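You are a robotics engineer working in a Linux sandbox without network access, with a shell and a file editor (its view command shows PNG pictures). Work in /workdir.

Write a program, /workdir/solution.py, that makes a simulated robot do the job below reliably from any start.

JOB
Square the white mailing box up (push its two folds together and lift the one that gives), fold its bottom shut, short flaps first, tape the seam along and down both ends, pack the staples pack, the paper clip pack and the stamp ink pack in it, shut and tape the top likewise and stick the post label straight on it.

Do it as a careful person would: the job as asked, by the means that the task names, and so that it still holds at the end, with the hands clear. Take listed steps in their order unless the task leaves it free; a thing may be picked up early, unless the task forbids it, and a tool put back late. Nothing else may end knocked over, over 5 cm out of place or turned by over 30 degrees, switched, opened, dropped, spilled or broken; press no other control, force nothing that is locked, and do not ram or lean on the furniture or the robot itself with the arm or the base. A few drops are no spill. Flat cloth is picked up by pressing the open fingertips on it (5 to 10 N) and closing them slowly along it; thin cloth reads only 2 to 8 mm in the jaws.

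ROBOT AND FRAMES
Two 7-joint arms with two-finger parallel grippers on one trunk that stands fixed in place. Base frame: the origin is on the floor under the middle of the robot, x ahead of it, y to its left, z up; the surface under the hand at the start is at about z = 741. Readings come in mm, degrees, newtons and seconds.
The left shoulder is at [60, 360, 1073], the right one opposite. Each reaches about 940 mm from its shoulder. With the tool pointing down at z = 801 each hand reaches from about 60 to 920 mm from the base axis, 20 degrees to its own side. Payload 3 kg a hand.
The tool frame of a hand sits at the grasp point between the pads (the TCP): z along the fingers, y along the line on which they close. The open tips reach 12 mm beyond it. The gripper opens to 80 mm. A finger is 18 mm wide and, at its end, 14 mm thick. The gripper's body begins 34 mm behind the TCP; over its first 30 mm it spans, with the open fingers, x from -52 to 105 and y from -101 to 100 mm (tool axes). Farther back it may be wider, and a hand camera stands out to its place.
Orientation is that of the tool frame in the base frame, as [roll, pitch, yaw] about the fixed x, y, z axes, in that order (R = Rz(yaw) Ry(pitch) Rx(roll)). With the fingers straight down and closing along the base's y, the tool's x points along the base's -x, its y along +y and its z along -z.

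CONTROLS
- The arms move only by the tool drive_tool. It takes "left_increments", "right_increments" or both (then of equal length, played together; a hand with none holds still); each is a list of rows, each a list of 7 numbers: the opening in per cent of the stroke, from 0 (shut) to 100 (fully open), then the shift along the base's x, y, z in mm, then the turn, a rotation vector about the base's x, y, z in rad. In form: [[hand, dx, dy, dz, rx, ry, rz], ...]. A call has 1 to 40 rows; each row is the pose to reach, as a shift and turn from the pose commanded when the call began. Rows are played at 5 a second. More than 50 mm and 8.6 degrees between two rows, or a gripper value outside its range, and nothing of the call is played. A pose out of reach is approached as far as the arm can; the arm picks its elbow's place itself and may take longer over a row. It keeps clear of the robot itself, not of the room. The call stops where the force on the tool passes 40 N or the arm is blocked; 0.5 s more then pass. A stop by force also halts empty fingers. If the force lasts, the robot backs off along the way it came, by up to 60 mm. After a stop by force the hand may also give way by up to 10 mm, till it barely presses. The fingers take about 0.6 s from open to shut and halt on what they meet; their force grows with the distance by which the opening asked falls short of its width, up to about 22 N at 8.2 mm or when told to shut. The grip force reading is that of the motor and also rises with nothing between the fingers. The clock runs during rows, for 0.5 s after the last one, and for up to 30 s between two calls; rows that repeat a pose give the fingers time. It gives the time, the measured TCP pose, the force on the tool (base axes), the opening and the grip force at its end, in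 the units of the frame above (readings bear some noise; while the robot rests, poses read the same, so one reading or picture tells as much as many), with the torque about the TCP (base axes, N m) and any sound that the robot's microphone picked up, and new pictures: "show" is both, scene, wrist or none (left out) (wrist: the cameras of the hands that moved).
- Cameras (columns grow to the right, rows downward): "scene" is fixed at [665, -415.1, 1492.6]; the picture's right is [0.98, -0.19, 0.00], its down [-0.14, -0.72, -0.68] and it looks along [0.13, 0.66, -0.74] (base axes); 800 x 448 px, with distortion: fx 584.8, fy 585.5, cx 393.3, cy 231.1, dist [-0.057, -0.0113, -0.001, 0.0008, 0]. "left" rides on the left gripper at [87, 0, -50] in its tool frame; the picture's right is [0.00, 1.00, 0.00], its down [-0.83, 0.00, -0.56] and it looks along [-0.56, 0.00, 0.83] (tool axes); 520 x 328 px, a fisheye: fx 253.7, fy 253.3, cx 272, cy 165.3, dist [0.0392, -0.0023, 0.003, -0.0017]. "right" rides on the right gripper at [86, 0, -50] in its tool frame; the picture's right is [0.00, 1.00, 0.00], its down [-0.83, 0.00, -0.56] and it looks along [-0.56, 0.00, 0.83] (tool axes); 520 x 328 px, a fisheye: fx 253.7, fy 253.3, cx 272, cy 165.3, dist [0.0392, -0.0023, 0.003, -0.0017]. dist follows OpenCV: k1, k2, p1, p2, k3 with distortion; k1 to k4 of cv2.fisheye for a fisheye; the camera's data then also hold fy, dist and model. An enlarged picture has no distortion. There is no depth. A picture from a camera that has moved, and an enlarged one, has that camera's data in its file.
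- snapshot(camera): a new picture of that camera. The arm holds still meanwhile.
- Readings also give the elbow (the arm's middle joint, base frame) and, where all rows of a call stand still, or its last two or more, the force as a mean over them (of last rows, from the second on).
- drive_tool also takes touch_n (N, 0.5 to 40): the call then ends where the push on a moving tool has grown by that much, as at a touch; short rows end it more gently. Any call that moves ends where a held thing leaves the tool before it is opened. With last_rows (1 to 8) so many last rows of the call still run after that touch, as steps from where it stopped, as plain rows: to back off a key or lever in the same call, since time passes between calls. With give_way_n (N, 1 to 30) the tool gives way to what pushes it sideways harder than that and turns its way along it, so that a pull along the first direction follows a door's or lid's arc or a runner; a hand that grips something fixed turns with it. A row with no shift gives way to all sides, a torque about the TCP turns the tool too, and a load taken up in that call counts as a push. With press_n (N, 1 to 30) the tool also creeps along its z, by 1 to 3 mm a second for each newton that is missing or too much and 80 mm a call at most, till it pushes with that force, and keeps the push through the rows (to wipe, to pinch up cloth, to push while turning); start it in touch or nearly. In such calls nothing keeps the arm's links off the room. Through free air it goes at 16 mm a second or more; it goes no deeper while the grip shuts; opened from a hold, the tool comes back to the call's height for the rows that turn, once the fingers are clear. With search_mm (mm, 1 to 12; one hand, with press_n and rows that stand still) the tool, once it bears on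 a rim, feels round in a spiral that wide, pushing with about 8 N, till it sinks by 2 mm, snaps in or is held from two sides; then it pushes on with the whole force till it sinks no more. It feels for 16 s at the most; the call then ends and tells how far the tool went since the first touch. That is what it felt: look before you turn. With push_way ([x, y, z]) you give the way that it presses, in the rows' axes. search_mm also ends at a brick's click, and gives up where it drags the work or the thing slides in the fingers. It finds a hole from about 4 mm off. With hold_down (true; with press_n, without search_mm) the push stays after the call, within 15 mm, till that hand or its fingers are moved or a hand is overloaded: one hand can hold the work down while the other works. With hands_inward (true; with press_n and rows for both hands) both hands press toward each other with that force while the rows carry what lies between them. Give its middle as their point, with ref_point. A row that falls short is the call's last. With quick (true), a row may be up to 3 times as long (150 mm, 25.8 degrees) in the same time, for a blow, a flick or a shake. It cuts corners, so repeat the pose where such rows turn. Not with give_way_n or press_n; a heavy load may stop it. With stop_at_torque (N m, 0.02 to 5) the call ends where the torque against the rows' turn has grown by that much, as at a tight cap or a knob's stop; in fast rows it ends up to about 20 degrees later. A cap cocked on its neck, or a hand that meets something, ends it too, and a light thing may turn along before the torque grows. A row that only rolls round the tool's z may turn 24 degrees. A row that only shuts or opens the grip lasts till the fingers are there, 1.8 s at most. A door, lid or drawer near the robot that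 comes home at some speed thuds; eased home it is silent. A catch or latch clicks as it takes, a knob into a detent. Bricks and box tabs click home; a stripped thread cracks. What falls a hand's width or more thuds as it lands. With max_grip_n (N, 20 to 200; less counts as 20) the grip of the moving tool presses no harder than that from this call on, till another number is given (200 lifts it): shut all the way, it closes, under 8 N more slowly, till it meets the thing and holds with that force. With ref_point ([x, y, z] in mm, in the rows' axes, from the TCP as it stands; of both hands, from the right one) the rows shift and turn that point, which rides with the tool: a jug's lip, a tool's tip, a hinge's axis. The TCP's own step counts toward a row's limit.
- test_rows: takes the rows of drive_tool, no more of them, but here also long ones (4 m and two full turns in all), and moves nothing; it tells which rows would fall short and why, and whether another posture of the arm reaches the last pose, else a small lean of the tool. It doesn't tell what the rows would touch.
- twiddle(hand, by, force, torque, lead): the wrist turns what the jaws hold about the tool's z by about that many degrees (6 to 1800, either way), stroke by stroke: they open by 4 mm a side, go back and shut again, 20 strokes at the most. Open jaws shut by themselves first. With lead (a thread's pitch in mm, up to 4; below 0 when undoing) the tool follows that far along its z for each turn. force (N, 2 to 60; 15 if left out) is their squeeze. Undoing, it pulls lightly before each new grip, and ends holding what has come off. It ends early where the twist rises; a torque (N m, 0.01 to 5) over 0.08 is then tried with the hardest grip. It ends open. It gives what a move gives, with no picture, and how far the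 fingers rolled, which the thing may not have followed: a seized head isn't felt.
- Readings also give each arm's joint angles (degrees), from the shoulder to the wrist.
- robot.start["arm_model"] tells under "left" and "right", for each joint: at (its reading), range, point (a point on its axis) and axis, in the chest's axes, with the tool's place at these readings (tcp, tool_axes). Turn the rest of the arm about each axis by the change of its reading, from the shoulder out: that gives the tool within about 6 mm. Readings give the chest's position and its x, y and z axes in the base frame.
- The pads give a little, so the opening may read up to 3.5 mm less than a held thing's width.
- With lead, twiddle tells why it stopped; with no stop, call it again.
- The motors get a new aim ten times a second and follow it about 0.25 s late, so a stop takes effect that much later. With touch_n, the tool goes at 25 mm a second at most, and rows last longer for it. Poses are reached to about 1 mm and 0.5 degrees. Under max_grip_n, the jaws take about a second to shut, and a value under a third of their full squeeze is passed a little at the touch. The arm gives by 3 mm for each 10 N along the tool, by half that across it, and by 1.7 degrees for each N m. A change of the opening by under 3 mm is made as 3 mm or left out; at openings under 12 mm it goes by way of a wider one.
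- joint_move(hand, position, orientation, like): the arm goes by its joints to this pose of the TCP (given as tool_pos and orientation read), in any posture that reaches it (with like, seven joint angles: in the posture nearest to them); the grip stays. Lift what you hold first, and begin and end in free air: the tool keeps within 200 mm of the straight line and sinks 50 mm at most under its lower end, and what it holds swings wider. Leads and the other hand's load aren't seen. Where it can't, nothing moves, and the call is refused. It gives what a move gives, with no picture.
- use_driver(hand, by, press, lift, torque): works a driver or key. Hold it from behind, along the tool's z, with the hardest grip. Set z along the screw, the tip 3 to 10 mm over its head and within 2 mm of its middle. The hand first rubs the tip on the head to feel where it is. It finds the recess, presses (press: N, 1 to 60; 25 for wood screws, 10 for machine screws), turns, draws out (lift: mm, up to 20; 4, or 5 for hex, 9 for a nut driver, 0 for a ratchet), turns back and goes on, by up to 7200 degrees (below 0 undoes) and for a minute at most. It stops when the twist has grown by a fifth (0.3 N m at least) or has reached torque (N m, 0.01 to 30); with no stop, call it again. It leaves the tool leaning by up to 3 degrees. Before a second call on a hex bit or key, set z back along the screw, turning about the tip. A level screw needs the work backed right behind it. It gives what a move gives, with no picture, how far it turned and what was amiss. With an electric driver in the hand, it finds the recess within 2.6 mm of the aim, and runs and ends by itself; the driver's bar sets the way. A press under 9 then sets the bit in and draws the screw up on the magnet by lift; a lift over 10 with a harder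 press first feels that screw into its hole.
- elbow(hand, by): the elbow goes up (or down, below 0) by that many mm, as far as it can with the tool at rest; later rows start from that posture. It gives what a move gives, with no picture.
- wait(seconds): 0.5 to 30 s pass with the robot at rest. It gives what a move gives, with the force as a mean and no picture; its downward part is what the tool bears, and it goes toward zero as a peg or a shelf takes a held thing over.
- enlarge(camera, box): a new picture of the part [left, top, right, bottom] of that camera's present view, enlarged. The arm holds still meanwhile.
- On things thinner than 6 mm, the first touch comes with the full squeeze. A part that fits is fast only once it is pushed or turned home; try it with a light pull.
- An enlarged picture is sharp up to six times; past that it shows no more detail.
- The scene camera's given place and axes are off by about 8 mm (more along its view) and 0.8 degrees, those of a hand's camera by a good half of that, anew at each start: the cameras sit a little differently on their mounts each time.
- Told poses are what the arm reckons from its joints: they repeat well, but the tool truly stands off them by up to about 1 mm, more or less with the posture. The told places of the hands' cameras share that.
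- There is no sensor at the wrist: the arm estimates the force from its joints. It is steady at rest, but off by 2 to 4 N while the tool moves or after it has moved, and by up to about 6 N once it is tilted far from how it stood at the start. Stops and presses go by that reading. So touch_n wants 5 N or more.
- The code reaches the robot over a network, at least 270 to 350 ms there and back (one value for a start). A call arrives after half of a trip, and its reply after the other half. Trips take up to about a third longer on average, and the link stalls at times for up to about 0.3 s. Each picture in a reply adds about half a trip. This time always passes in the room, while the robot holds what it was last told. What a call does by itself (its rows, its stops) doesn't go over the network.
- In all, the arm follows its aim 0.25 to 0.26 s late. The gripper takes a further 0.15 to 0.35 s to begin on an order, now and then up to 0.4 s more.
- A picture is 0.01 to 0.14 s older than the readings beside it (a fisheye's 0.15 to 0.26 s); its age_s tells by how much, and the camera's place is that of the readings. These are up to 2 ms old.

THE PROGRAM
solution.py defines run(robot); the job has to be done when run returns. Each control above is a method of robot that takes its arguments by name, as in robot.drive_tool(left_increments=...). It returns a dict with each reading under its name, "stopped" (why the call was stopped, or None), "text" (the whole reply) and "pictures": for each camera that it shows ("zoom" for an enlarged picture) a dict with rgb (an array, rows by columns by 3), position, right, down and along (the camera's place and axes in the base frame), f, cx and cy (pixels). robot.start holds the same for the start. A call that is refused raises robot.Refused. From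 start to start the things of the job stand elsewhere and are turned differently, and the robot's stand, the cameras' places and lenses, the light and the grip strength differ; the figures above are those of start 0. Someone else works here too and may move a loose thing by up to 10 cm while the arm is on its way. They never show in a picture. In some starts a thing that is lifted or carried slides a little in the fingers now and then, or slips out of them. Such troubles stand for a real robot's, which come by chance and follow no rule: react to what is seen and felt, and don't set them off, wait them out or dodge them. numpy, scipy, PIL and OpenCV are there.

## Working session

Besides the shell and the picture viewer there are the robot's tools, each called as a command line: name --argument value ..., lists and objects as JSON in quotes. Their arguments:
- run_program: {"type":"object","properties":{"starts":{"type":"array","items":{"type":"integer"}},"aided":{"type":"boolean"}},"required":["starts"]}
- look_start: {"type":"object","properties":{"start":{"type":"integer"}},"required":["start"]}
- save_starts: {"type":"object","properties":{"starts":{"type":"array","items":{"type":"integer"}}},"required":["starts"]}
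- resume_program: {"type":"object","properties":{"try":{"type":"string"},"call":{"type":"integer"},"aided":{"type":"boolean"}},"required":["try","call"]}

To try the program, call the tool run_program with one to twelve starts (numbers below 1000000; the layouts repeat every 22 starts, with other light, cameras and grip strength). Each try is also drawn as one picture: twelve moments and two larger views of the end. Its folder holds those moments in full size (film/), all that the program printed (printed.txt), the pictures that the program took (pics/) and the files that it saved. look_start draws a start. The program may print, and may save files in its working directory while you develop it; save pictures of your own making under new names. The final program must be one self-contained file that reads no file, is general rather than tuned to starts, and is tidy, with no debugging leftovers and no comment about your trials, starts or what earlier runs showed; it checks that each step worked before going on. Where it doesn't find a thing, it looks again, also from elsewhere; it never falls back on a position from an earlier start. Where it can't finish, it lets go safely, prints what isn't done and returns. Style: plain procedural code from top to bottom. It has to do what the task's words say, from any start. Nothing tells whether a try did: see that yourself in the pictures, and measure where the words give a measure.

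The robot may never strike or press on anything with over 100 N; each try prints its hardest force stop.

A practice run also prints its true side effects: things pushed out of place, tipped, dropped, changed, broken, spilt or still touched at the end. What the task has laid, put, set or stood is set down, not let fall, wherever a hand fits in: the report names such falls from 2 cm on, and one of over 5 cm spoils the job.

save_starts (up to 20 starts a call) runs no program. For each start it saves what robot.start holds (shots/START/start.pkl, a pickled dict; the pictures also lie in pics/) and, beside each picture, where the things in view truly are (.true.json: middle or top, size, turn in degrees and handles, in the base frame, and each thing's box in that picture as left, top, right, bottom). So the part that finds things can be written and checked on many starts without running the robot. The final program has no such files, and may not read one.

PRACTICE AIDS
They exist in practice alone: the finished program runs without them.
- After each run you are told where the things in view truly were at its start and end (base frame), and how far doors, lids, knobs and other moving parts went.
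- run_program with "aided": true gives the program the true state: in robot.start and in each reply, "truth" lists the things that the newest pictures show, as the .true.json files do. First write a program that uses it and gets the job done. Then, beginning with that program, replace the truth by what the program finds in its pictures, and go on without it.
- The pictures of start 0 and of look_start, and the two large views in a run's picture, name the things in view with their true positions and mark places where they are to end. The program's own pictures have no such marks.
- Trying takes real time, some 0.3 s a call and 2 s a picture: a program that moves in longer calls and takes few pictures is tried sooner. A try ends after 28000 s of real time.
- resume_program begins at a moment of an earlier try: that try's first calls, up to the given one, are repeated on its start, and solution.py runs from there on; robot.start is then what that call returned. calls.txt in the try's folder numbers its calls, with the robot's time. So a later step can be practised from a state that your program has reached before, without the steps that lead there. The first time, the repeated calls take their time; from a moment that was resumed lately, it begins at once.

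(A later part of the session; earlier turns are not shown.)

```bash
cd /workdir && cat p/1base.py p/2kin.py
```

```text
import numpy as np
import cv2
from scipy.spatial.transform import Rotation
from scipy.spatial.distance import cdist
from scipy.optimize import least_squares

HANDS = ("left", "right")
SIDE = {"left": 1, "right": -1}
X, Y, Z = np.eye(3)
TIP = (9, 0, 12)                                  # the fingertips' edge on the camera's side
HALF_L, HALF_W, HALF_H, FLAP = 110, 75.5, 50.5, 75    # the box: inside length and width, long flaps' hinges, flaps
LABEL_SIDE = 42                                   # from the seam to the label's middle
STANDING, UPRIGHT = 176.5, 102.5                  # the height of the rim: the box on its open flaps, on its shut bottom
PACKS = {"staples pack": (75, 45, 35), "paper clip pack": (48, 65, 30), "stamp ink pack": (70, 36, 36)}
STOWAGE = {"staples pack": ((-21.5, 3), 28, 20), "paper clip pack": ((45.5, 3), -13, 26), "stamp ink pack": ((-10, 38), 18, 20)}
S = {}                                            # all that is known of the robot and the room


class Trouble(Exception):
    """A step that cannot be done."""


def sin(deg):
    return np.sin(np.radians(deg))


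def cos(deg):
    return np.cos(np.radians(deg))


def heading(v):
    return np.degrees(np.arctan2(v[1], v[0]))


def unit(v):
    v = np.asarray(v, float)
    return v / np.linalg.norm(v)


def rot(axis, deg):
    return Rotation.from_rotvec(unit(axis) * np.radians(deg)).as_matrix()


def rotvec(R):
    return Rotation.from_matrix(R).as_rotvec()


def frame(p=(0, 0, 0), R=np.eye(3)):
    T = np.eye(4)
    T[:3, :3], T[:3, 3] = R, p
    return T


def inv(T):
    return frame(-T[:3, :3].T @ T[:3, 3], T[:3, :3].T)


def at(T, p):
    return np.asarray(p, float) @ T[:3, :3].T + T[:3, 3]


def tool(p, z, x):
    """A tool pose: fingers along z, the camera's side as near to x as can be."""
    z = unit(z)
    y = unit(np.cross(z, x))
    return frame(p, np.column_stack([np.cross(y, z), y, z]))


def shifted(T, d):
    return frame(T[:3, 3] + d, T[:3, :3])


def turned(T, axis, deg, about):
    R = rot(axis, deg)
    return frame(about + R @ (T[:3, 3] - about), R @ T[:3, :3])


def facing(F, turn=0):
    """The frame turned by that much about the vertical, and by half a turn more if x would point at the robot."""
    F = F @ frame(R=rot(Z, turn))
    return F @ frame(R=rot(Z, 180 * (F[:2, 0] @ F[:2, 3] < 0)))


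def measured(hand):
    r = S["last"]
    return frame(r[hand + "_tool_pos"], Rotation.from_euler("xyz", r[hand + "_orientation"], degrees=True).as_matrix())


def force(hand):
    return np.array(S["last"][hand + "_wrist_force"], float)


def width(hand):
    return S["last"][hand + "_gripper_width"]


def note(reply):
    S["last"].update(reply)
    return reply


def begin(robot):
    S.update(robot=robot, last=dict(robot.start), model=robot.start.get("arm_model"), chest=robot.start["chest position"])
    S.update(at={}, solids={}, load={})
    S["aim"] = {h: measured(h) for h in HANDS}
    S["grip"] = {h: width(h) for h in HANDS}


def between(A, B, t):
    w = rotvec(B[:3, :3] @ A[:3, :3].T)
    return frame(A[:3, 3] + t * (B[:3, 3] - A[:3, 3]), Rotation.from_rotvec(t * w).as_matrix() @ A[:3, :3])


def gap(A, B):
    return np.linalg.norm(A[:3, 3] - B[:3, 3]), np.degrees(np.linalg.norm(rotvec(B[:3, :3] @ A[:3, :3].T)))


def pieces(ways, step, turn):
    """Cut ways that are played together into rows of at most that step and turn."""
    legs = max(len(w) for w in ways)
    ways = [w + w[-1:] * (legs - len(w)) for w in ways]
    rows = [[] for w in ways]
    for i in range(legs - 1):
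        n = max(1, int(np.ceil(np.max([np.divide(gap(w[i], w[i + 1]), (step, turn)) for w in ways]) - 1e-6)))
        for w, row in zip(ways, rows):
            row += [between(w[i], w[i + 1], (k + 1) / n) for k in range(n)]
    return rows


def move(ways, step=30.0, turn=6.0, **options):
    """Drive one or both hands through their lists of poses; gives all that the robot told meanwhile."""
    poses = dict(zip(ways, pieces([[S["aim"][hand]] + list(w) for hand, w in ways.items()], step, turn)))
    told = ""
    for first in range(0, max(map(len, poses.values())), 40):
        rows = {}
        for hand in ways:
            A, part = S["aim"][hand], poses[hand][first:first + 40]
            rows[hand + "_increments"] = [np.r_[np.clip(S["grip"][hand] / 0.8, 0, 100), T[:3, 3] - A[:3, 3],
                                                rotvec(T[:3, :3] @ A[:3, :3].T)].tolist() for T in part]
        reply = note(S["robot"].drive_tool(**rows, **options))
        told += reply["text"]
        S["aim"].update({hand: poses[hand][first:first + 40][-1] for hand in ways})
        short = "out of reach" in told or "would meet" in told
        if reply["stopped"] or short:
            S["aim"].update({hand: measured(hand) for hand in (HANDS if reply["stopped"] else ways)})
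            if short or "touch_n" not in options:
                raise Trouble(reply["stopped"] or "a hand fell short of its way")
            break
    return told


def go(hand, *poses, **options):
    return move({hand: poses}, **options)


def part(ways, first, last=None):
    return {hand: way[first:last] or way[-1:] for hand, way in ways.items()}


def placed(F, ways):
    return {hand: [F @ T for T in way] for hand, way in ways.items()}


def grip(hand, mm):
    if abs(S["grip"][hand] - mm) > 1:
        S["grip"][hand] = mm
        go(hand, S["aim"][hand])
    return width(hand)


def wait(seconds):
    note(S["robot"].wait(seconds=seconds))


def touch_down(hand, depth):
    """Lower the hand till it touches; gives its pose there."""
    go(hand, shifted(S["aim"][hand], -depth * Z), step=2, touch_n=6)
    if not S["last"]["stopped"]:
        raise Trouble("the %s hand felt nothing under it" % hand)
    return measured(hand)


def chain(hand, Q):
    """Tool poses, joint points and joint axes for rows of joint angles (degrees)."""
    m = S["model"][hand]
    Q = np.radians(np.atleast_2d(Q) - m["at"])
    R, t = np.tile(np.eye(3), (len(Q), 1, 1)), np.tile(np.array(S["chest"], float), (len(Q), 1))
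    points, axes = [], []
    for p, a, angle in zip(np.array(m["point"], float), map(unit, m["axis"]), Q.T[:, :, None, None]):
        points.append(R @ p + t)
        axes.append(R @ a)
        K = np.cross(np.eye(3), a)
        R = R @ (np.eye(3) + np.sin(angle) * K + (1 - np.cos(angle)) * (K @ K))
        t = points[-1] - R @ p
    T = np.tile(np.eye(4), (len(Q), 1, 1))
    T[:, :3, :3], T[:, :3, 3] = R, t
    return T @ tool(m["tcp"], m["tool_axes"][2], m["tool_axes"][0]), np.stack(points, 1), np.stack(axes, 1)


def solve(hand, goal, Q, rounds=4):
    """Joint angles for a tool pose, by least steps from each row of Q, and by how much they miss it."""
    low, high = np.array(S["model"][hand]["range"]).T
    Q = np.atleast_2d(Q).astype(float)
    for i in range(rounds + 1):
        T, points, axes = chain(hand, Q)
        miss = np.hstack([(goal[..., :3, 3] - T[:, :3, 3]) / 300, rotvec(goal[..., :3, :3] @ T[:, :3, :3].transpose(0, 2, 1))])
        size = np.linalg.norm(miss, axis=1)
        if i == rounds:
            return Q, size * 300
        Jt = np.concatenate([np.cross(axes, T[:, None, :3, 3] - points) / 300, axes], 2)
        step = Jt @ np.linalg.solve(Jt.transpose(0, 2, 1) @ Jt + 0.003 * np.eye(6), miss[..., None])
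        Q = np.clip(Q + np.degrees(step[..., 0]) * np.minimum(1, 0.4 / (size + 1e-9))[:, None], low, high)


HAND_BALLS = np.array([(0, y, z, r) for y in (-80, -40, 0, 40, 80) for z, r in ((-56, 22), (-88, 27))]
                      + [(-38, 0, -62, 19), (93, 0, -65, 22), (55, 0, -85, 15), (0, 0, -135, 48), (0, 0, -195, 50),
                         (0, 0, -250, 50)], float)


def hand_balls(opening):
    return np.vstack([HAND_BALLS, [(0, s * (opening / 2 + y), z, r) for s in (-1, 1) for y, z, r in ((7, 2, 10), (12, -22, 14))]])


def balls(hand, Q):
    """The arm, its hand and the hand's load as balls: their middles for each row of Q, and their radii."""
    T, points, axes = chain(hand, Q)
    own = np.vstack([hand_balls(S["grip"][hand]), *S["load"].get(hand, [])])
    elbow, wrist, along = points[:, 3], points[:, 5], axes[:, 4]
    along = along * np.sign(np.sum(along * (wrist - elbow), 1, keepdims=True))
    arm = [elbow + 52 * axes[:, 3], elbow - 52 * axes[:, 3], points[:, 2], (points[:, 1] + points[:, 2]) / 2,
           wrist - 300 * along, wrist - 200 * along, wrist - 100 * along, wrist + 35 * axes[:, 5], wrist - 35 * axes[:, 5]]
    middles = np.concatenate([np.stack(arm, 1), own[:, :3] @ T[:, :3, :3].transpose(0, 2, 1) + T[:, None, :3, 3]], 1)
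    return middles, np.r_[np.full(len(arm), 60.0), own[:, 3]]


def block(T, low, high):
    """A cuboid, as the frame at its middle and its half sizes."""
    return T @ frame(np.add(low, high) / 2), np.subtract(high, low) / 2


def distance(P, blocks):
    """From each point to the nearest of the blocks; below zero inside one."""
    least = np.full(np.shape(P)[:-1], 1e3)
    for T, half in blocks:
        d = np.abs(at(inv(T), P)) - half
        least = np.minimum(least, np.linalg.norm(np.maximum(d, 0), axis=-1) + np.minimum(d.max(-1), 0))
    return least


def solids(*without):
    return [b for name, blocks in S["solids"].items() if name not in without for b in blocks]


def clearance(hand, Q, blocks):
    """For each row of Q, the least distance to the blocks and to the other arm."""
    other = HANDS[hand == "left"]
    (P, r), (P2, r2) = balls(hand, Q), balls(other, joints(other))
    apart = (cdist(P.reshape(-1, 3), P2[0]) - r2).min(1).reshape(len(P), -1) - 10
    return (np.minimum(distance(P, blocks), apart) - r).min(1)


def hand_clearance(way, opening, places, blocks):
    """For each place of a way, how near the hand comes to the blocks."""
    own = hand_balls(opening)
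    P = np.array([at(T, own[:, :3]) for T in way])
    return (distance(np.array([at(F, P) for F in places]), blocks) - own[:, 3]).min((1, 2))


def joints(hand):
    return np.array(S["last"][hand + "_joint angles"], float)


def postures(hand, way, places, blocks, count, local=()):
    """For each place of a way (and of local blocks), joint angles to begin with and the room that the arm keeps along it."""
    low, high = np.array(S["model"][hand]["range"]).T
    share = np.random.default_rng(0).uniform([.3, .55, .25, .4, .15, .25, .1], [.7, .85, .75, .75, .85, .7, .9], (count - 1, 7))
    Q = np.tile(np.vstack([joints(hand), low + (high - low) * share]), (len(places), 1))
    F = np.repeat(places, count, axis=0)
    first = Q = solve(hand, F @ way[0], Q, 30)[0]
    room = np.full(len(Q), 1e3)
    for T in pieces([way[:1] + way], 60, 12)[0]:
        Q, miss = solve(hand, F @ T, Q, 3)
        P, r = balls(hand, Q)
        P = P[:, :9]
        apart = np.minimum(distance(P, blocks), distance((P - F[:, None, :3, 3]) @ F[:, :3, :3], local)) - r[:9]
        room = np.minimum.reduce([room, np.minimum(Q - low, high - Q).min(1), Q[:, 3] - 27, np.where(miss > 1, -miss, 1e3),
                                  apart.min(1) / 2.5])
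    return first.reshape(-1, count, 7), room.reshape(-1, count)


def posture(hand, way):
    """The joint angles at the first pose from which the arm follows the way with most room, and that room."""
    (first,), (room,) = postures(hand, way, [np.eye(4)], solids("wings"), 80)
    worth = np.minimum(room, 15 + 0.3 * (np.minimum(room, 35) - 15)) + np.clip(clearance(hand, first, []), -10, 20) / 3
    shoulder, elbow, wrist = chain(hand, first)[1].transpose(1, 0, 2)[1:6:2]
    across = np.cross(Z, wrist - shoulder) * SIDE[hand]
    elbow_out = np.sum((elbow - shoulder) * across, 1) / np.linalg.norm(across, axis=1)
    best = np.argmax(worth + np.minimum(elbow_out, 0) / 20 - 0.02 * np.linalg.norm(first - joints(hand), axis=1))
    return first[best], room[best]


def route(hand, goal, seed=0):
    """Joint angles to pass on a clear way to the goal."""
    low, high = np.array(S["model"][hand]["range"]).T
    here = joints(hand)
    rng = np.random.default_rng(seed)
    t = np.linspace(0, 1, 14)[:, None]
    ends = clearance(hand, [here, goal], solids()).min()

    def worth(vias):
        stops = np.concatenate([np.tile(here, (len(vias), 1, 1)), vias, np.tile(goal, (len(vias), 1, 1))], 1)
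        Q = (stops[:, :-1, None] + t * np.diff(stops, axis=1)[:, :, None]).reshape(-1, 7)
        free = clearance(hand, Q, solids()).reshape(len(vias), -1)
        path = chain(hand, Q)[0][:, :3, 3].reshape(len(vias), -1, 3)
        length = np.linalg.norm(np.diff(stops, axis=1), axis=2).sum(1) + np.linalg.norm(np.diff(path, axis=1), axis=2).sum(1) / 2
        return -np.mean(np.maximum(50 - free, 0)**2, 1) - 30 * np.maximum(25 - free.min(1), 0) - 0.3 * length, free.min(1)

    def raised(q):
        T, out = chain(hand, q)[0][0], Y if hand == "left" else -Y
        steps = (0 * Z, 80 * Z, 180 * Z, 280 * Z, 150 * (Z - X), 100 * Z + 150 * out)
        return [solve(hand, shifted(T, d), q, 10)[0][0] for d in steps]

    vias = here + np.array([[1 / 3], [2 / 3]]) * (goal - here)
    if not seed and worth(vias[None])[1][0] > min(35, ends - 1):
        return [goal]
    tries = np.clip([vias] + [[a, b] for b in raised(goal) for a in raised(here)], low + 5, high - 5)
    for spread in (16, 8, 0):
        score, free = worth(tries)
        best = np.argmax(score + seed * rng.normal(0, 30, len(score)))
        vias = tries[best]
        tries = np.clip(vias + rng.normal(0, spread, (40, 2, 7)) * np.linspace(0, 1, 40)[:, None, None], low + 5, high - 5)
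    log("route", hand, "free %.0f ends %.0f" % (free[best], ends), loud=free[best] < 8)  # DEV
    if free[best] < min(10, ends - 2):
        raise Trouble("no clear way for the %s arm" % hand)
    return [*vias, goal]


def park(hand):
    table = S["at"]["table"]
    x, y, z = at(inv(table), rot(Z, heading(S["at"]["box"][:3, 3])) @ (470, 350 * SIDE[hand], 0))
    travel(hand, [tool(at(table, (x, min(y, -170), 320)), -Z, -X)])


def travel(hand, way, other_idle=False):
    """Bring the hand through free air to the first pose of a way, in a posture that suits the rest of it."""
    goal, room = posture(hand, way)
    if other_idle and clearance(hand, goal, [])[0] < 15:
        park(HANDS[hand == "left"])
        goal, room = posture(hand, way)
    log("travel", hand, goal, "room %.0f" % room, loud=room < 8)  # DEV
    if room < -3 or clearance(hand, goal, [])[0] < -12:
        raise Trouble("the %s arm cannot reach its work" % hand)
    for seed in range(4):
        try:
            for stop in route(hand, goal, seed):
                here = joints(hand)
                far = np.abs(stop - here)
                for q in np.linspace(here, stop, int(far[:6].max() / 50) + 2)[1:] if far.max() > 3 else []:
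                    T = chain(hand, q)[0][0]
                    angles = Rotation.from_matrix(T[:3, :3]).as_euler("xyz", degrees=True)
                    note(S["robot"].joint_move(hand=hand, position=T[:3, 3].tolist(), orientation=angles.tolist(), like=q.tolist()))
                    S["aim"][hand] = T
            return go(hand, way[0])
        except S["robot"].Refused as e:
            print("refused", e, q)  # DEV
    raise Trouble("no clear way for the %s arm" % hand)
```

```bash
cd /workdir && cat p/3ways.py p/4shape.py
```

```text
def finger(hand, point, lean, spot, camera):
    """A hand that leans out to its own side, with a spot of its own at a point (ahead, outward, up)."""
    out = SIDE[hand] * Y
    T = tool(0 * Z, -out * sin(lean) - Z * cos(lean), camera[0] * X + camera[1] * (out * cos(lean) - Z * sin(lean)))
    return shifted(T, np.multiply(point, [1, SIDE[hand], 1]) - at(T, spot))


def sliding_ways(shift):
    """Both hands' fingertips drag the flat box; the origin lies under the wall that stays on the table."""
    stages = [(0, 80), (0, 25)] + [(t, 0) for t in np.linspace(0, 1, 6)] + [(1, 80)]
    return {hand: [between(np.eye(4), shift, t) @ finger(hand, (-70, out, up), 18, TIP, (0, -1)) for t, up in stages]
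            for hand, out in zip(HANDS, (85, 140))}


def opening_ways():
    """Push the folds together and raise the right one."""
    def near(push, lean=0, up=1):
        return finger("left", (0, HALF_L - push + 18 * cos(lean), up), lean, TIP, (0, 1))

    def far(angle, push, up=0):
        return finger("right", (0, HALF_L + 150 * cos(angle) - push, up + max(1, 150 * sin(angle) - 4 - angle / 20)), 0, TIP, (0, -1))

    stages = ((0, -10, 0), (0, 13, 0), (6, 13, 0), (12, 10, 0), (20, 7, 0), (30, 5, 0), (40, 4, 0), (50, 3, 6), (60, 2, 14),
              (72, 1, 24), (60, 1, 14), (50, 0, 6), (40, 0, 0), (30, -1, 0), (22, -4, 0), (20, -15, 0))
    return {"left": [near(-10, 0, 80)] + [near(push, lean) for angle, push, lean in stages] + [near(-15, 0, 120)],
            "right": [far(0, -10, 80)] + [far(angle, push) for angle, push, lean in stages] + [far(20, -25, 100)]}


def corner(angle, out, up, lean=20):
    """The right jaws, 40 mm open, astride the upper fold of the lying tube whose side wall stands at that angle."""
    point = (0, HALF_L + 150 * cos(angle) + out - 37.6, 150 * sin(angle) + 6 + up)
    return finger("right", point, lean, (0, 20, 12), (-1, 0))


def squaring_ways(start):
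    """Raise the side wall from its angle to upright against the left hand, then lean it over to its stop."""
    def near(push, lean, up=1):
        return finger("left", (0, HALF_L - push + 18 * cos(lean), up), lean, TIP, (0, 1))

    stages = [(start, 15, -4, 0, -6), (start, 0, -3, 0, 1)] + [k for k in (
        (30, -3, 1, 0, 2), (40, -4, 2, 0, 2), (50, -4, 2, 6, 2), (60, -3, 1, 14, 2), (70, -2, -2, 22, 2), (78, -2, -7, 27, 2),
        (84, -1, -9, 27, -6), (90, 0, -9, 27, -14)) if k[0] > start + 2]
    over = ((100, 1, -9, 18), (110, 2, -7, 10), (120, 3, -5, 3), (130, 3, -3, 0), (138, 3, -3, 0),
            (130, 3, -1, 0), (120, 3, 0, 0), (110, 3, 1, 0), (100, 3, 3, 0), (95, 3, 45, 0))
    return {"left": [near(-6, 0, 70)] + [near(k[4], k[3]) for k in stages] + [near(-50, 27, 50), near(-190, 15, 210)],
            "right": [corner(start, 15, 60)] + [corner(*k[:3]) for k in stages] + [corner(*k) for k in over]}


def rolling_ways(half, before, after, first, shift=np.eye(4)):
    """Clamp the box between both hands and tip it a quarter turn away; the clamp's height goes from before to after."""
    def clamp(hand, angle, out, up):
        T = turned(finger(hand, (0, half + out, 0), 75, TIP, (0, -1)), Y, first + angle, 0 * Z)
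        return between(np.eye(4), shift, angle / 90) @ shifted(T, (before * cos(angle) + after * sin(angle) + up) * Z)

    stages = [(0, 50, 30), (0, 20, 0), (0, -5, 0)] + [(a, -5, 6) for a in range(0, 91, 6)] + [(90, -5, 0), (90, 20, 0), (90, 50, 40)]
    return {hand: [clamp(hand, *k) for k in stages] for hand in HANDS}


def short_flap_ways(rim, angle):
    """Each hand's inner finger folds a short flap in and on, down into the box, to that angle."""
    points = ((-45, 100), (-25, 48), (0, 42), (15, 28), (24, 10), (26, -5), (26, -18), (20, -28), (35 * sin(angle), 35 * cos(angle)),
              (24, -24), (28, -5), (26, 20), (5, 90))
    return {hand: [finger(hand, (0, HALF_L + 1.5 - d, rim - 3.5 + h), 15, (0, -40 * SIDE[hand], 12), (-1, 0)) for d, h in points]
            for hand in HANDS}


def long_flap_ways(rim, start):
    """Push both long flaps from outside, from their angle down to shut, and let them rise again."""
    def push(hand, angle, r, off):
        point = (0, HALF_W + 1.5 - r * sin(angle) + off * cos(angle), rim + r * cos(angle) + off * sin(angle))
        return finger(hand, point, max(62, 12 - angle), (-9 if angle > -20 else 9, 0, 12), (0, -1))

    start = min(start, 20)
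    stages = [(start, 50, 14)] + [(a, 50 - max(a, 0) / 9, 1.5 - max(a, 0) / 30) for a in range(-60, 91, 15) if a > start]
    stages += [(70, 42, 1.5), (50, 45, 1.5), (20, 50, 10), (20, 70, 50)]
    return {hand: [shifted(push(hand, *stages[0]), 50 * SIDE[hand] * Y)] + [push(hand, *k) for k in stages] for hand in HANDS}


def spreading_ways(rim, angle):
    """Pull both long flaps outward from inside, to that angle, and let them rise again."""
    def pull(hand, a, r, off):
        return finger(hand, (0, HALF_W + 1.5 + r * sin(a) - off * cos(a), rim + r * cos(a) + off * sin(a)), 15, TIP, (0, 1))

    out = [(a, 48, 0) for a in np.linspace(15, angle, 7)]
    return {hand: [pull(hand, *k) for k in [(0, 105, 20), (0, 48, 20)] + out + out[-2:0:-1] + [(10, 105, 0)]] for hand in HANDS}


def flap_holds(rim, side, angle):
    """For both turns of the hand: the jaws come over the free edge of the flap on that side and bring it upright."""
    half, hinge = (HALF_L, rim - 3.5) if side % 2 else (HALF_W, rim)
    wall, slope = frame(R=rot(Z, 90 * side + 180)), 0.85 * angle
    return [[wall @ finger("left", (0, half + 1.5 - r * sin(a), hinge + r * cos(a)), -a, 0 * Z, (camera, 0))
             for a, r in ((slope, 110), (slope, 60), (slope * 2 / 3, 60), (slope / 3, 60), (0, 60))] for camera in (-1, 1)]


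def holding_way(top):
    """The left hand on the shut flaps: first astride the seam, then at the left edge."""
    points = ((-50, 0, 85), (-50, 0, 50), (-50, 0, -14), (-50, 0, 30), (-75, 130, 45))
    astride = [tool(np.add(p, (top + 13.4) * Z), rot(Y, -10) @ -Z, -X) for p in points]
    return astride + [finger("left", (0, y, top + h), 25, TIP, (0, 1)) for y, h in ((150, 50), (72, 20), (72, -14))]


def taping_way(top):
    """The gun's poses: up the far end and over the first part of the seam, then on and down the near end."""
    def gun(x, z, tilt):
        u = X * sin(tilt) - Z * cos(tilt)
        return frame((x, 0, top + z), np.column_stack([u, np.cross(-Y, u), -Y]))

    end = HALF_L + 3
    first = [(end + 20, 50, 5), (end + 28, 15, 0), (end + 28, -47, 0), (end + 7, -47, 0)]
    first += [(end + r * cos(a), r * sin(a), 0) for a, r in ((0, 7), (35, 9), (65, 11), (125, 13.5))]
    first += [(end - 20, 7, 0), (36, 7, 0)]
    second = [(-40, 7, 6), (10 - end, 7.5, 8)]
    second += [(-end - r * cos(a), r * sin(a), t) for a, r, t in ((90, 8, 12), (67, 9, 25), (45, 10, 40), (22, 10, 52), (0, 9, 58))]
    second += [(-end - 7, -8, 58), (-end - 6, -45, 58), (-end - 6, -45, 45)]
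    cut = [(-end - 6, -45, t) for t in (39, 35, 31)]
    return [[gun(*k) for k in part] for part in (first, second, cut, [(-end - 45, -45, 40), (-end - 45, 40, 20)])]


def pack_hold(name, more=0):
    """The left hand on a pack, from the middle of its foot; it may lean more than it will in the box."""
    place, off, lean = STOWAGE[name]
    return tool((off, 0, PACKS[name][2] - 4), rot(Y, -lean - more) @ -Z, X)


def stowing_way(name, more=0):
    """Down into the box with a pack, till its lowest edge stands."""
    (x, z), off, lean = STOWAGE[name]
    T = frame(R=rot(Y, more)) @ pack_hold(name, more)
    T = shifted(T, (x - PACKS[name][2] / 2 * sin(more), 0, z + PACKS[name][0] / 2 * sin(more)))
    return [shifted(T, up * Z) for up in (195 - z, 108 - z, 12, 0)]


def label_pinch(x, z, slope, ahead=0):
    """The right jaws, one above the other, pointing along x and down; the point lies so far ahead of their tips."""
    T = tool(0 * Z, rot(Y, slope) @ X, -Y)
    return shifted(T, (x, 0, z) - at(T, (0, 0, 12 + ahead)))


def peeling_way():
    """The lower finger goes under the label's free end and bends it up; the jaws shut in two stages."""
    pinch = label_pinch(33, 0, 55, 16.5)
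    return [pinch @ frame((0, -up, deep)) for up, deep in ((20, -70), (4, -10), (4, 14), (20, 8), (20, 0), (0, 0))]


def labelling_ways(top):
    """The right hand lays the label from its far end back, the left one pins that end down."""
    spot = frame((0, LABEL_SIDE, top))
    lay = [spot @ label_pinch(49 - 66 * cos(a), 66 * sin(a), 50, 16.5) for a in range(60, -1, -10)]
    pin = spot @ frame((33, 18, 0), rot(Z, -20)) @ finger("left", (0, 0, 0), 35, (9, -32, 12), (0, 1))
    return {"left": [shifted(pin, d) for d in ((0, 60, 45), 15 * Z, -7 * Z)], "right": [shifted(lay[0], 50 * Z)] + lay}


STANCES = {"lying": frame((0, 0, HALF_W + 3), np.column_stack([Y, Z, X])), "standing": frame((0, 0, STANDING - HALF_H)),
           "on end": frame((0, 0, HALF_L + 3), rot(Y, -90)), "upright": frame((0, 0, UPRIGHT - HALF_H))}
GUN_HOLD = tool((-182, 33, 0), -Z, -X)            # the gun's frame: at the roller, x from the handle, y toward the roll
GUN_BALLS = np.array([(0, 0, 0, 32), (-40, 15, 0, 38), (-106, 60, 0, 60), (-230, 33, 0, 20), (-280, 33, 0, 20)], float)


def box_blocks(stance, shear, upper, lower):
    """Walls and flaps; the flaps' angles, inward from open, go round the box from a long one on."""
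    lean = 2 * HALF_W * np.array([-cos(shear), sin(shear), 0])
    A, B = np.array([(-HALF_L, -HALF_W, 0), (HALF_L, -HALF_W, 0)])
    corners, blocks = [A, B, B + lean, A + lean, A], []
    for i in range(4):
        wall = STANCES[stance] @ frame((corners[i] + corners[i + 1]) / 2, rot(Z, heading(corners[i + 1] - corners[i])))
        half, hinge = (HALF_W, HALF_H - 3.5) if i % 2 else (HALF_L, HALF_H)
        blocks.append(block(wall, (-half, -3, -hinge), (half, 0, hinge)))
        for up, angle in ((1, -upper[i]), (-1, 180 + lower)):
            blocks.append(block(wall @ frame((0, -1.5, up * hinge), rot(X, angle)), (3 - half, -1.5, 0), (half - 3, 1.5, FLAP)))
    return blocks


def shape(name, form=None):
    """A thing's blocks in its own frame."""
    if name == "box":
        return box_blocks(**form or S["form"])
    if name in PACKS:
        return [block(np.eye(4), np.multiply(PACKS[name], (-.5, -.5, 0)), np.multiply(PACKS[name], (.5, .5, 1)))]
    corners = {"tape gun": [((-295, 22, -15), (-165, 44, 15)), ((-160, 6, -29), (-52, 114, 29)), ((-60, -12, -29), (12, 45, 29))],
               "label": [((24, -60, -75), (142, 60, 0)), ((0, -30, 0), (100, 30, 0.2))],
               "board": [((-85, -95, 0), (85, 95, 8))],
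               "table": [((0, -1200, -40), (800, 0, 0))],
               "room": [((-1500, -15, -800), (900, 400, 1500)), ((425, -1200, 0), (800, 0, 60)), ((440, -770, 0), (800, -340, 260))]}
    return [block(np.eye(4), *c) for c in corners[name]]


def put(name, F):
    """Take note of where a thing is."""
    S["at"][name] = F
    blocks = S["solids"][name] = [(F @ T, half) for T, half in shape(name)]
    if name == "box":
        S["solids"]["wings"] = [blocks.pop(3 * i + 1) for i in (2, 0) if S["form"]["upper"][i] < -30]


def reform(F=None, short=None, long=None, **form):
    """Take note of what has been done to the box."""
    S["form"].update(form)
    S["form"]["upper"] = [old if new is None else new for old, new in zip(S["form"]["upper"], (long, short) * 2)]
    put("box", S["at"]["box"] if F is None else F)
```

```bash
cd /workdir && cat p/7job.py
```

```text
def view(hand, point, azimuth, far, slope, other_idle=True):
    """Bring a hand's camera to look at a point from that far and that steeply, or less steeply if the arm wants it."""
    for down in range(slope, 25, -6):
        R = rot(Z, azimuth) @ rot(Y, down - 56) @ tool(0 * Z, -Z, -X)[:3, :3]
        pose = frame(point - R @ (far * unit((-.56, 0, .83)) + (87, 0, -50)), R)
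        if postures(hand, [pose], [np.eye(4)], solids(), 20)[1].max() > 8:
            break
    grip(hand, 80)
    travel(hand, [pose], other_idle)


def nearest_first(hands, point):
    return sorted(hands, key=lambda hand: np.linalg.norm(S["aim"][hand][:2, 3] - point[:2]))


def look_at_box():
    """Find the box and its flaps with both hands' cameras."""
    middle = at(S["at"]["box"], np.mean([T[:3, 3] for T, half in shape("box")], 0))
    for i, hand in enumerate(nearest_first(HANDS, middle)):
        view(hand, middle, heading(middle) - 62 * SIDE[hand], 400, 52, i == 0)
    if not locate("box", HANDS):
        raise Trouble("the box is not as it should be")


def look_at(name, hand):
    middle = np.mean([T[:3, 3] for T, half in S["solids"][name]], 0)
    view(hand, middle, heading(middle - 360 * SIDE[hand] * Y), 300, 56)
    if not locate(name, [hand]):
        raise Trouble("the %s was not found" % name)


def approach(name, ways, openings, base=lambda F: F):
    """Bring the hands to the beginning of their ways at a thing, and see that it is still there; gives the ways."""
    for attempt in range(3):
        before = base(S["at"][name])
        for i, hand in enumerate(nearest_first(ways, before[:3, 3])):
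            grip(hand, openings[hand] if isinstance(openings, dict) else openings)
            travel(hand, placed(before, ways)[hand], i == 0)
        if still_there(name, list(ways)):
            return placed(base(S["at"][name]), ways)
        look_at_box() if name == "box" else look_at(name, hand)
    raise Trouble("the %s does not stay in its place" % name)


def best_place(ways, turns, radius, near, depths=(80, 100, 120, 140), more=(), free=None, local=()):
    """The place on the table, facing away from the robot by one of the turns, where the hands best do these ways."""
    table = S["at"]["table"]
    ahead = at(inv(table), (640, 0, 0))[1]
    spots = [at(table, (x, ahead + y, 0)) for x in depths for y in range(-150, 301, 30)]
    places = np.array([frame(p, rot(Z, heading(p) + turn)) for p in spots for turn in turns] + list(more))
    things = solids("box", "wings", "table")
    clear = np.min([hand_clearance(way, opening, places, things) for hand, way, opening in ways], 0)
    clear = np.minimum(clear, [free(F) for F in places] if free else distance(places[:, :3, 3], things) - radius)
    depth = at(inv(table), places[:, :3, 3])[:, 0]
    worth = 2 * np.minimum(clear, 8) + 0.3 * np.minimum(clear, 25) + 0.1 * np.minimum(depth, 115)
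    worth += [4 * (max(gap(F, near)) < 1) - gap(F, near)[0] / 100 for F in places]
    room = np.full(len(places), 25.0)
    likely = np.argsort(np.abs(places[:, 1, 3]) / 20 + places[:, 0, 3] / 20 - worth)[:90]
    for hand, way, opening in ways:
        room[likely] = np.minimum(room[likely], postures(hand, way[::2] + way[-1:], places[likely], solids("box", "wings"), 14, local)[1].max(1))
        likely = likely[np.argsort(-(worth + room)[likely], kind="stable")[:max(25, len(likely) * 3 // 4)]]
    print("place", at(inv(table), places[likely[0]][:3, 3]), heading(places[likely[0]][:3, 0]).round(), "room %.0f clear %.0f" % (room[likely[0]], clear[likely[0]]))  # DEV
    return places[likely[0]]


def both(ways, opening, F=np.eye(4)):
    return [(hand, way, opening) for hand, way in placed(F, ways).items()]


def slide_flat_box():
    """Slide the flat box to where both hands have room at its folds."""
    start, things = S["at"]["box"], solids("box", "wings", "table")
    rim = [(x, y, 10) for x in np.linspace(-126, 126, 9) for y in np.linspace(-261, 110, 13) if abs(x) > 125 or abs(y + 75) > 180]
    was = distance(at(start, rim), things).min()

    def free(F):
        on_way = distance([at(between(start, F, t), rim) for t in np.linspace(0.2, 1, 5)], things).min(1)
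        return on_way[-1] + 3 * min(0, on_way.min() - min(was - 1, 5))

    work = both(squaring_ways(27), 40) + both(opening_ways(), 50)
    work += both(rolling_ways(113, 95, 125.5, -45), 60)
    goal = best_place(work, (-20, -10, 0, 10), 0, start, (85, 105, 125, 150), [start], free)
    if max(gap(start, goal)) > 1:
        approach("box", sliding_ways(inv(start) @ goal), 60)
        ways = placed(S["at"]["box"], sliding_ways(inv(S["at"]["box"]) @ goal))
        move(part(ways, 1, 2))
        for hand, way in ways.items():
            up = touch_down(hand, 30)[2, 3] - way[2][2, 3] - 3
            ways[hand] = [shifted(T, up * Z) for T in way]
        move(part(ways, 2, -1), step=12, turn=3)
        move(part(ways, -1), step=15)
        put("box", goal)
        look_at_box()


def square_box():
    if S["form"]["shear"] < 15:
        slide_flat_box()
        ways = approach("box", opening_ways(), 50)
        move({hand: [shifted(ways[hand][1], 18 * Z)] for hand in HANDS})
        felt = [touch_down(hand, 30)[2, 3] - 12 - S["at"]["table"][2, 3] for hand in HANDS]
        print("felt", felt)  # DEV
        ways = {hand: [shifted(T, up * Z) for T in ways[hand]] for hand, up in zip(HANDS, felt)}
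        move(part(ways, 1, 11), step=5)
        move(part(ways, 11), step=12)
        reform(shear=27)
        look_at_box()
    ways = approach("box", squaring_ways(S["form"]["shear"]), {"left": 50, "right": 40})
    move(part(ways, 1, 2), step=20)
    move({"left": ways["left"][2:-2], "right": ways["right"][2:-10]}, step=6)
    go("left", *ways["left"][-2:])
    go("right", *ways["right"][-10:-5], step=6)
    wait(3)
    go("right", *ways["right"][-5:], step=6)
    reform(shear=90)
    look_at_box()


def roll(half, before, after, first, base, goal):
    """Tip the box a quarter turn away from the robot between both hands, carrying the clamp's foot to the goal."""
    approach("box", rolling_ways(half, before, after, first, inv(base(S["at"]["box"])) @ goal), 60, base)
    F = base(S["at"]["box"])
    ways = placed(F, rolling_ways(half, before, after, first, inv(F) @ goal))
    move(part(ways, 1, 2), step=20)
    move(part(ways, 2, 3), step=5)
    move(part(ways, 3, -2), step=15)
    move(part(ways, -2, -1), step=5)
    move(part(ways, -1))


def turn_box(goal, rim, sides):
    """Pinch the flap of one of those sides and drag the box round to the goal, which may be met either way round."""
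    def way(start, hold, end):
        drag = [between(start, end, t) @ hold[-1] for t in np.linspace(0.1, 1, 10)]
        return [start @ T for T in hold] + drag + [shifted(drag[-1], 55 * Z)]

    start = S["at"]["box"]
    holds = [hold for side in sides for hold in flap_holds(rim, side, S["form"]["upper"][side])]
    ends = [end for end in (goal, goal @ frame(R=rot(Z, 180))) if gap(start, end)[1] < 135]
    choices = [(hand, hold, end) for hand in HANDS for hold in holds for end in ends]
    rooms = []
    for hand, hold, end in choices:
        parked = block(frame(R=rot(Z, heading(start[:3, 3]))) @ frame((0, -SIDE[hand] * 400, start[2, 3])), (0, -170, 250), (500, 170, 900))
        room = postures(hand, way(start, hold, end), [np.eye(4)], solids("box", "wings") + [parked], 20)[1].max()
        rooms.append(min(room, 30) - gap(start, end)[1] / 10)
    hand, hold, end = choices[np.argmax(rooms)]
    print("turn", hand, np.array(rooms))  # DEV
    park(HANDS[hand == "left"])
    approach("box", {hand: [inv(start) @ T for T in way(start, hold, end)]}, 50)
    poses = way(S["at"]["box"], hold, end)
    go(hand, *poses[:2], step=15)
    if grip(hand, 0) < 0.8:
        raise Trouble("the jaws missed the flap")
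    go(hand, *poses[2:-1], step=15, turn=5)
    grip(hand, 40)
    go(hand, poses[-1])
    reform(end, long=0.75 * np.mean(S["form"]["upper"][::2]))
    look_at_box()


def taping_place(top):
    first, second, cut, away = taping_way(top)
    work = [("right", [T @ GUN_HOLD for T in first + second + cut], 22), ("left", holding_way(top), 60)]
    if top > STANDING:
        work += both(long_flap_ways(STANDING, 0), 70) + both(rolling_ways(78.5, 126, 114, -45), 60)
        work += both(rolling_ways(78.5, 114, 75, -60), 60)
    else:
        work += both(long_flap_ways(UPRIGHT, -65), 70) + both(labelling_ways(top), 50)
    return best_place(work, (-20, -10, 0, 10), 135, S["at"]["box"])


def stand_box_up():
    work = both(short_flap_ways(STANDING, 155), 80) + both(rolling_ways(113, 95, 125.5, -45), 60, frame(18 * X))
    goal = best_place(work, (-20, -10, 0, 10), 135, S["at"]["box"])
    middle = frame(-HALF_W * cos(S["form"]["shear"]) * Y)
    roll(113, 95, 125.5, -45, lambda F: F @ middle, goal @ frame(18 * X))
    reform(goal @ frame(R=rot(Z, 90)), stance="standing", shear=90)
    look_at_box()


def fold_short_flaps(rim):
    ways = approach("box", short_flap_ways(rim, 155), 80, lambda F: facing(F, 90))
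    move(part(ways, 1, 2), step=15)
    move(part(ways, 2, -4), step=6)
    wait(12)
    move(part(ways, -4, -1), step=8)
    move(part(ways, -1))
    reform(short=92)
    look_at_box()


def fold_long_flaps(rim):
    ways = approach("box", long_flap_ways(rim, min(S["form"]["upper"][::2])), 70, facing)
    move(part(ways, 1, 2), step=15)
    move(part(ways, 2, -4), step=6)
    wait(30)
    move(part(ways, -4), step=10)
    reform(long=50)
    look_at_box()


def tape_seam(top):
    """Fetch the gun, tape the seam while the left hand holds the flaps down, and put the gun back."""
    look_at("tape gun", "right")
    above, on = approach("tape gun", {"right": [shifted(GUN_HOLD, 100 * Z), GUN_HOLD]}, 60)["right"]
    go("right", above, on, step=20)
    if abs(grip("right", 0) - 22) > 3:
        raise Trouble("the jaws missed the gun's handle")
    del S["solids"]["tape gun"]
    S["load"]["right"] = np.c_[at(inv(GUN_HOLD), GUN_BALLS[:, :3]), GUN_BALLS[:, 3]]
    go("right", shifted(on, 150 * Z), step=20)

    holds = approach("box", {"left": holding_way(top)}, 60, facing)["left"]
    go("left", *holds[:2], step=15)
    go("left", holds[2], step=6)
    reform(long=90)
    F = facing(S["at"]["box"])
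    first, second, cut, away = ([F @ T @ GUN_HOLD for T in way] for way in taping_way(top))
    travel("right", first + second + cut)
    pictures(["right", "left", "scene"])  # DEV
    go("right", *first[1:3], step=15)
    go("right", first[3], step=3)
    gs(F)  # DEV
    F = F @ frame(np.clip((inv(F) @ measured("right") @ inv(GUN_HOLD))[0, 3] - HALF_L - 15, -4, 4) * X)
    first, second, cut, away = ([F @ T @ GUN_HOLD for T in way] for way in taping_way(top))
    heard = ""
    for T in first[4:]:
        heard += go("right", T, step=6)
        gs(F)  # DEV
        if width("right") > 24:
            raise Trouble("the gun's roller is caught")
    go("left", holds[3], step=8)
    grip("left", 80)
    go("left", *holds[4:7])
    go("left", holds[7], step=5)
    for T in second:
        heard += go("right", T, step=6, turn=3)
        gs(F)  # DEV
    for T in cut:
        told = go("right", T, turn=2)
        gs(F)  # DEV
        if "snap" in told:
            break
    go("right", *away, step=10)
    go("left", holds[6], holds[5], step=10)

    travel("right", [above, on])
    go("right", shifted(on, 20 * Z), step=20)
    go("right", on, step=5)
    grip("right", 60)
    del S["load"]["right"]
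    go("right", above)
    put("tape gun", S["at"]["tape gun"])
    look_at_box()


def turn_box_over():
    goal = facing(S["at"]["box"])
    roll(78.5, 126, 114, -45, facing, goal @ frame(23 * X))
    reform(goal @ frame(23 * X), 0, 0, stance="on end", lower=90)
    look_at_box()
    roll(78.5, 114, 75, -60, lambda F: F @ frame(-23 * X), goal)
    reform(goal, stance="upright")
    look_at_box()


def spread_long_flaps():
    ways = approach("box", spreading_ways(UPRIGHT, 108), 70, facing)
    move(part(ways, 1, 2), step=15)
    move(part(ways, 2, 9), step=8)
    wait(7)
    move(part(ways, 9), step=10)
    reform(long=-65)
    look_at_box()


def stow(name):
    look_at(name, "left")
    F = S["at"][name]
    holds = [(frame(R=rot(Z, turn)) @ pack_hold(name, more), more) for more in (0, 5, 10, 15) for turn in (0, 180)]
    rooms = [min(10, posture("left", [shifted(F @ hold, 50 * Z), F @ hold])[1]) - more / 2 for hold, more in holds]
    hold, more = holds[np.argmax(rooms)]
    print("hold", np.array(rooms))  # DEV
    size = PACKS[name][1]
    above, on = approach(name, {"left": [hold @ frame(-70 * Z), hold]}, min(80, size + 24))["left"]
    go("left", above, on, step=15)
    if abs(grip("left", size - 5) - size + 1) > 3:
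        raise Trouble("the jaws missed the " + name)
    st(name, ["left"])  # DEV
    del S["solids"][name]
    S["load"]["left"] = [(*at(inv(hold), 17 * Z), 42)]
    go("left", shifted(on, 15 * Z), shifted(above, 20 * Z), step=15)
    way = approach("box", {"left": stowing_way(name, more)}, size - 5, lambda F: facing(F, 90))["left"]
    go("left", way[1], step=20)
    pictures(["left"])  # DEV
    go("left", way[2], step=12)
    go("left", way[3], step=4)
    st("down", ["left"])  # DEV
    grip("left", min(80, size + 14))
    del S["load"]["left"]
    go("left", shifted(way[3], 30 * Z), step=8)
    go("left", way[0])
    pictures(["left"])  # DEV
    print(name, at(inv(facing(S["at"]["box"], 90)), truth()[name]["centre"]), truth()[name]["tilt"])  # DEV


def stick_label(top):
    park("left")
    look_at("label", "right")
    way = approach("label", {"right": peeling_way()}, 80)["right"]
    go("right", *way[:2], step=15)
    go("right", *way[2:5], step=5)
    grip("right", 40)
    go("right", way[5], step=5)
    pictures(["right"])  # DEV
    grip("right", 0)
    go("right", *[S["at"]["label"] @ frame(d) @ peeling_way()[-1] for d in ((-6, 0, 18), (-16, 0, 48), (-36, 0, 108))], step=8)
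    pictures(["right"])  # DEV
    S["load"]["right"] = [(0, 0, 55, 45)]
    ways = approach("box", {"right": labelling_ways(top)["right"]}, 0, facing)
    go("right", *ways["right"], step=5)
    del S["load"]["right"]
    pin = placed(facing(S["at"]["box"]), labelling_ways(top))["left"]
    grip("left", 50)
    travel("left", pin)
    go("left", *pin[1:], step=6)
    grip("right", 10)
    go("right", S["aim"]["right"] @ frame(-35 * Z), step=2)
    go("right", shifted(S["aim"]["right"], 60 * Z))
    go("left", pin[1], pin[0], step=10)
    look_at_box()


def turn_for_taping(rim):
    turn_box(taping_place(rim + 1.5), rim, (0, 2))


def turn_for_packing():
    work = [("left", stowing_way(name), 70) for name in PACKS] + both(short_flap_ways(UPRIGHT, 155), 80)
    ends = [block(frame(side * HALF_L * Y), (-HALF_W, -2, 0), (HALF_W, 2, UPRIGHT + FLAP - 4)) for side in (-1, 1)]
    place = best_place(work, (-45, -35, -25, -15), 135, S["at"]["box"], local=ends)
    turn_box(place @ frame(R=rot(Z, 90)), UPRIGHT, (1, 3))
    park("right")


STEPS = [("look round", survey), ("square the box", square_box), ("stand it bottom up", stand_box_up),
         ("fold the bottom's short flaps", fold_short_flaps, STANDING), ("turn it for taping", turn_for_taping, STANDING),
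         ("fold the bottom's long flaps", fold_long_flaps, STANDING), ("tape the bottom", tape_seam, STANDING + 1.5),
         ("turn it over", turn_box_over), ("spread the top's long flaps", spread_long_flaps),
         ("turn it for packing", turn_for_packing), *[("pack the " + name, stow, name) for name in PACKS],
         ("fold the top's short flaps", fold_short_flaps, UPRIGHT), ("turn it back for taping", turn_for_taping, UPRIGHT),
         ("fold the top's long flaps", fold_long_flaps, UPRIGHT), ("tape the top", tape_seam, UPRIGHT + 1.5),
         ("stick the label on", stick_label, UPRIGHT + 1.5)]


def run(robot):
    begin(robot)
    for i, (words, step, *arguments) in enumerate(STEPS):
        if dev_skip(i, words):  # DEV
            continue  # DEV
        try:
            step(*arguments)
        except Trouble as trouble:
            print("Stopped:", trouble)
            print("Not done:", "; ".join(step[0] for step in STEPS[i:]))
            dev_fail()  # DEV
            return
```

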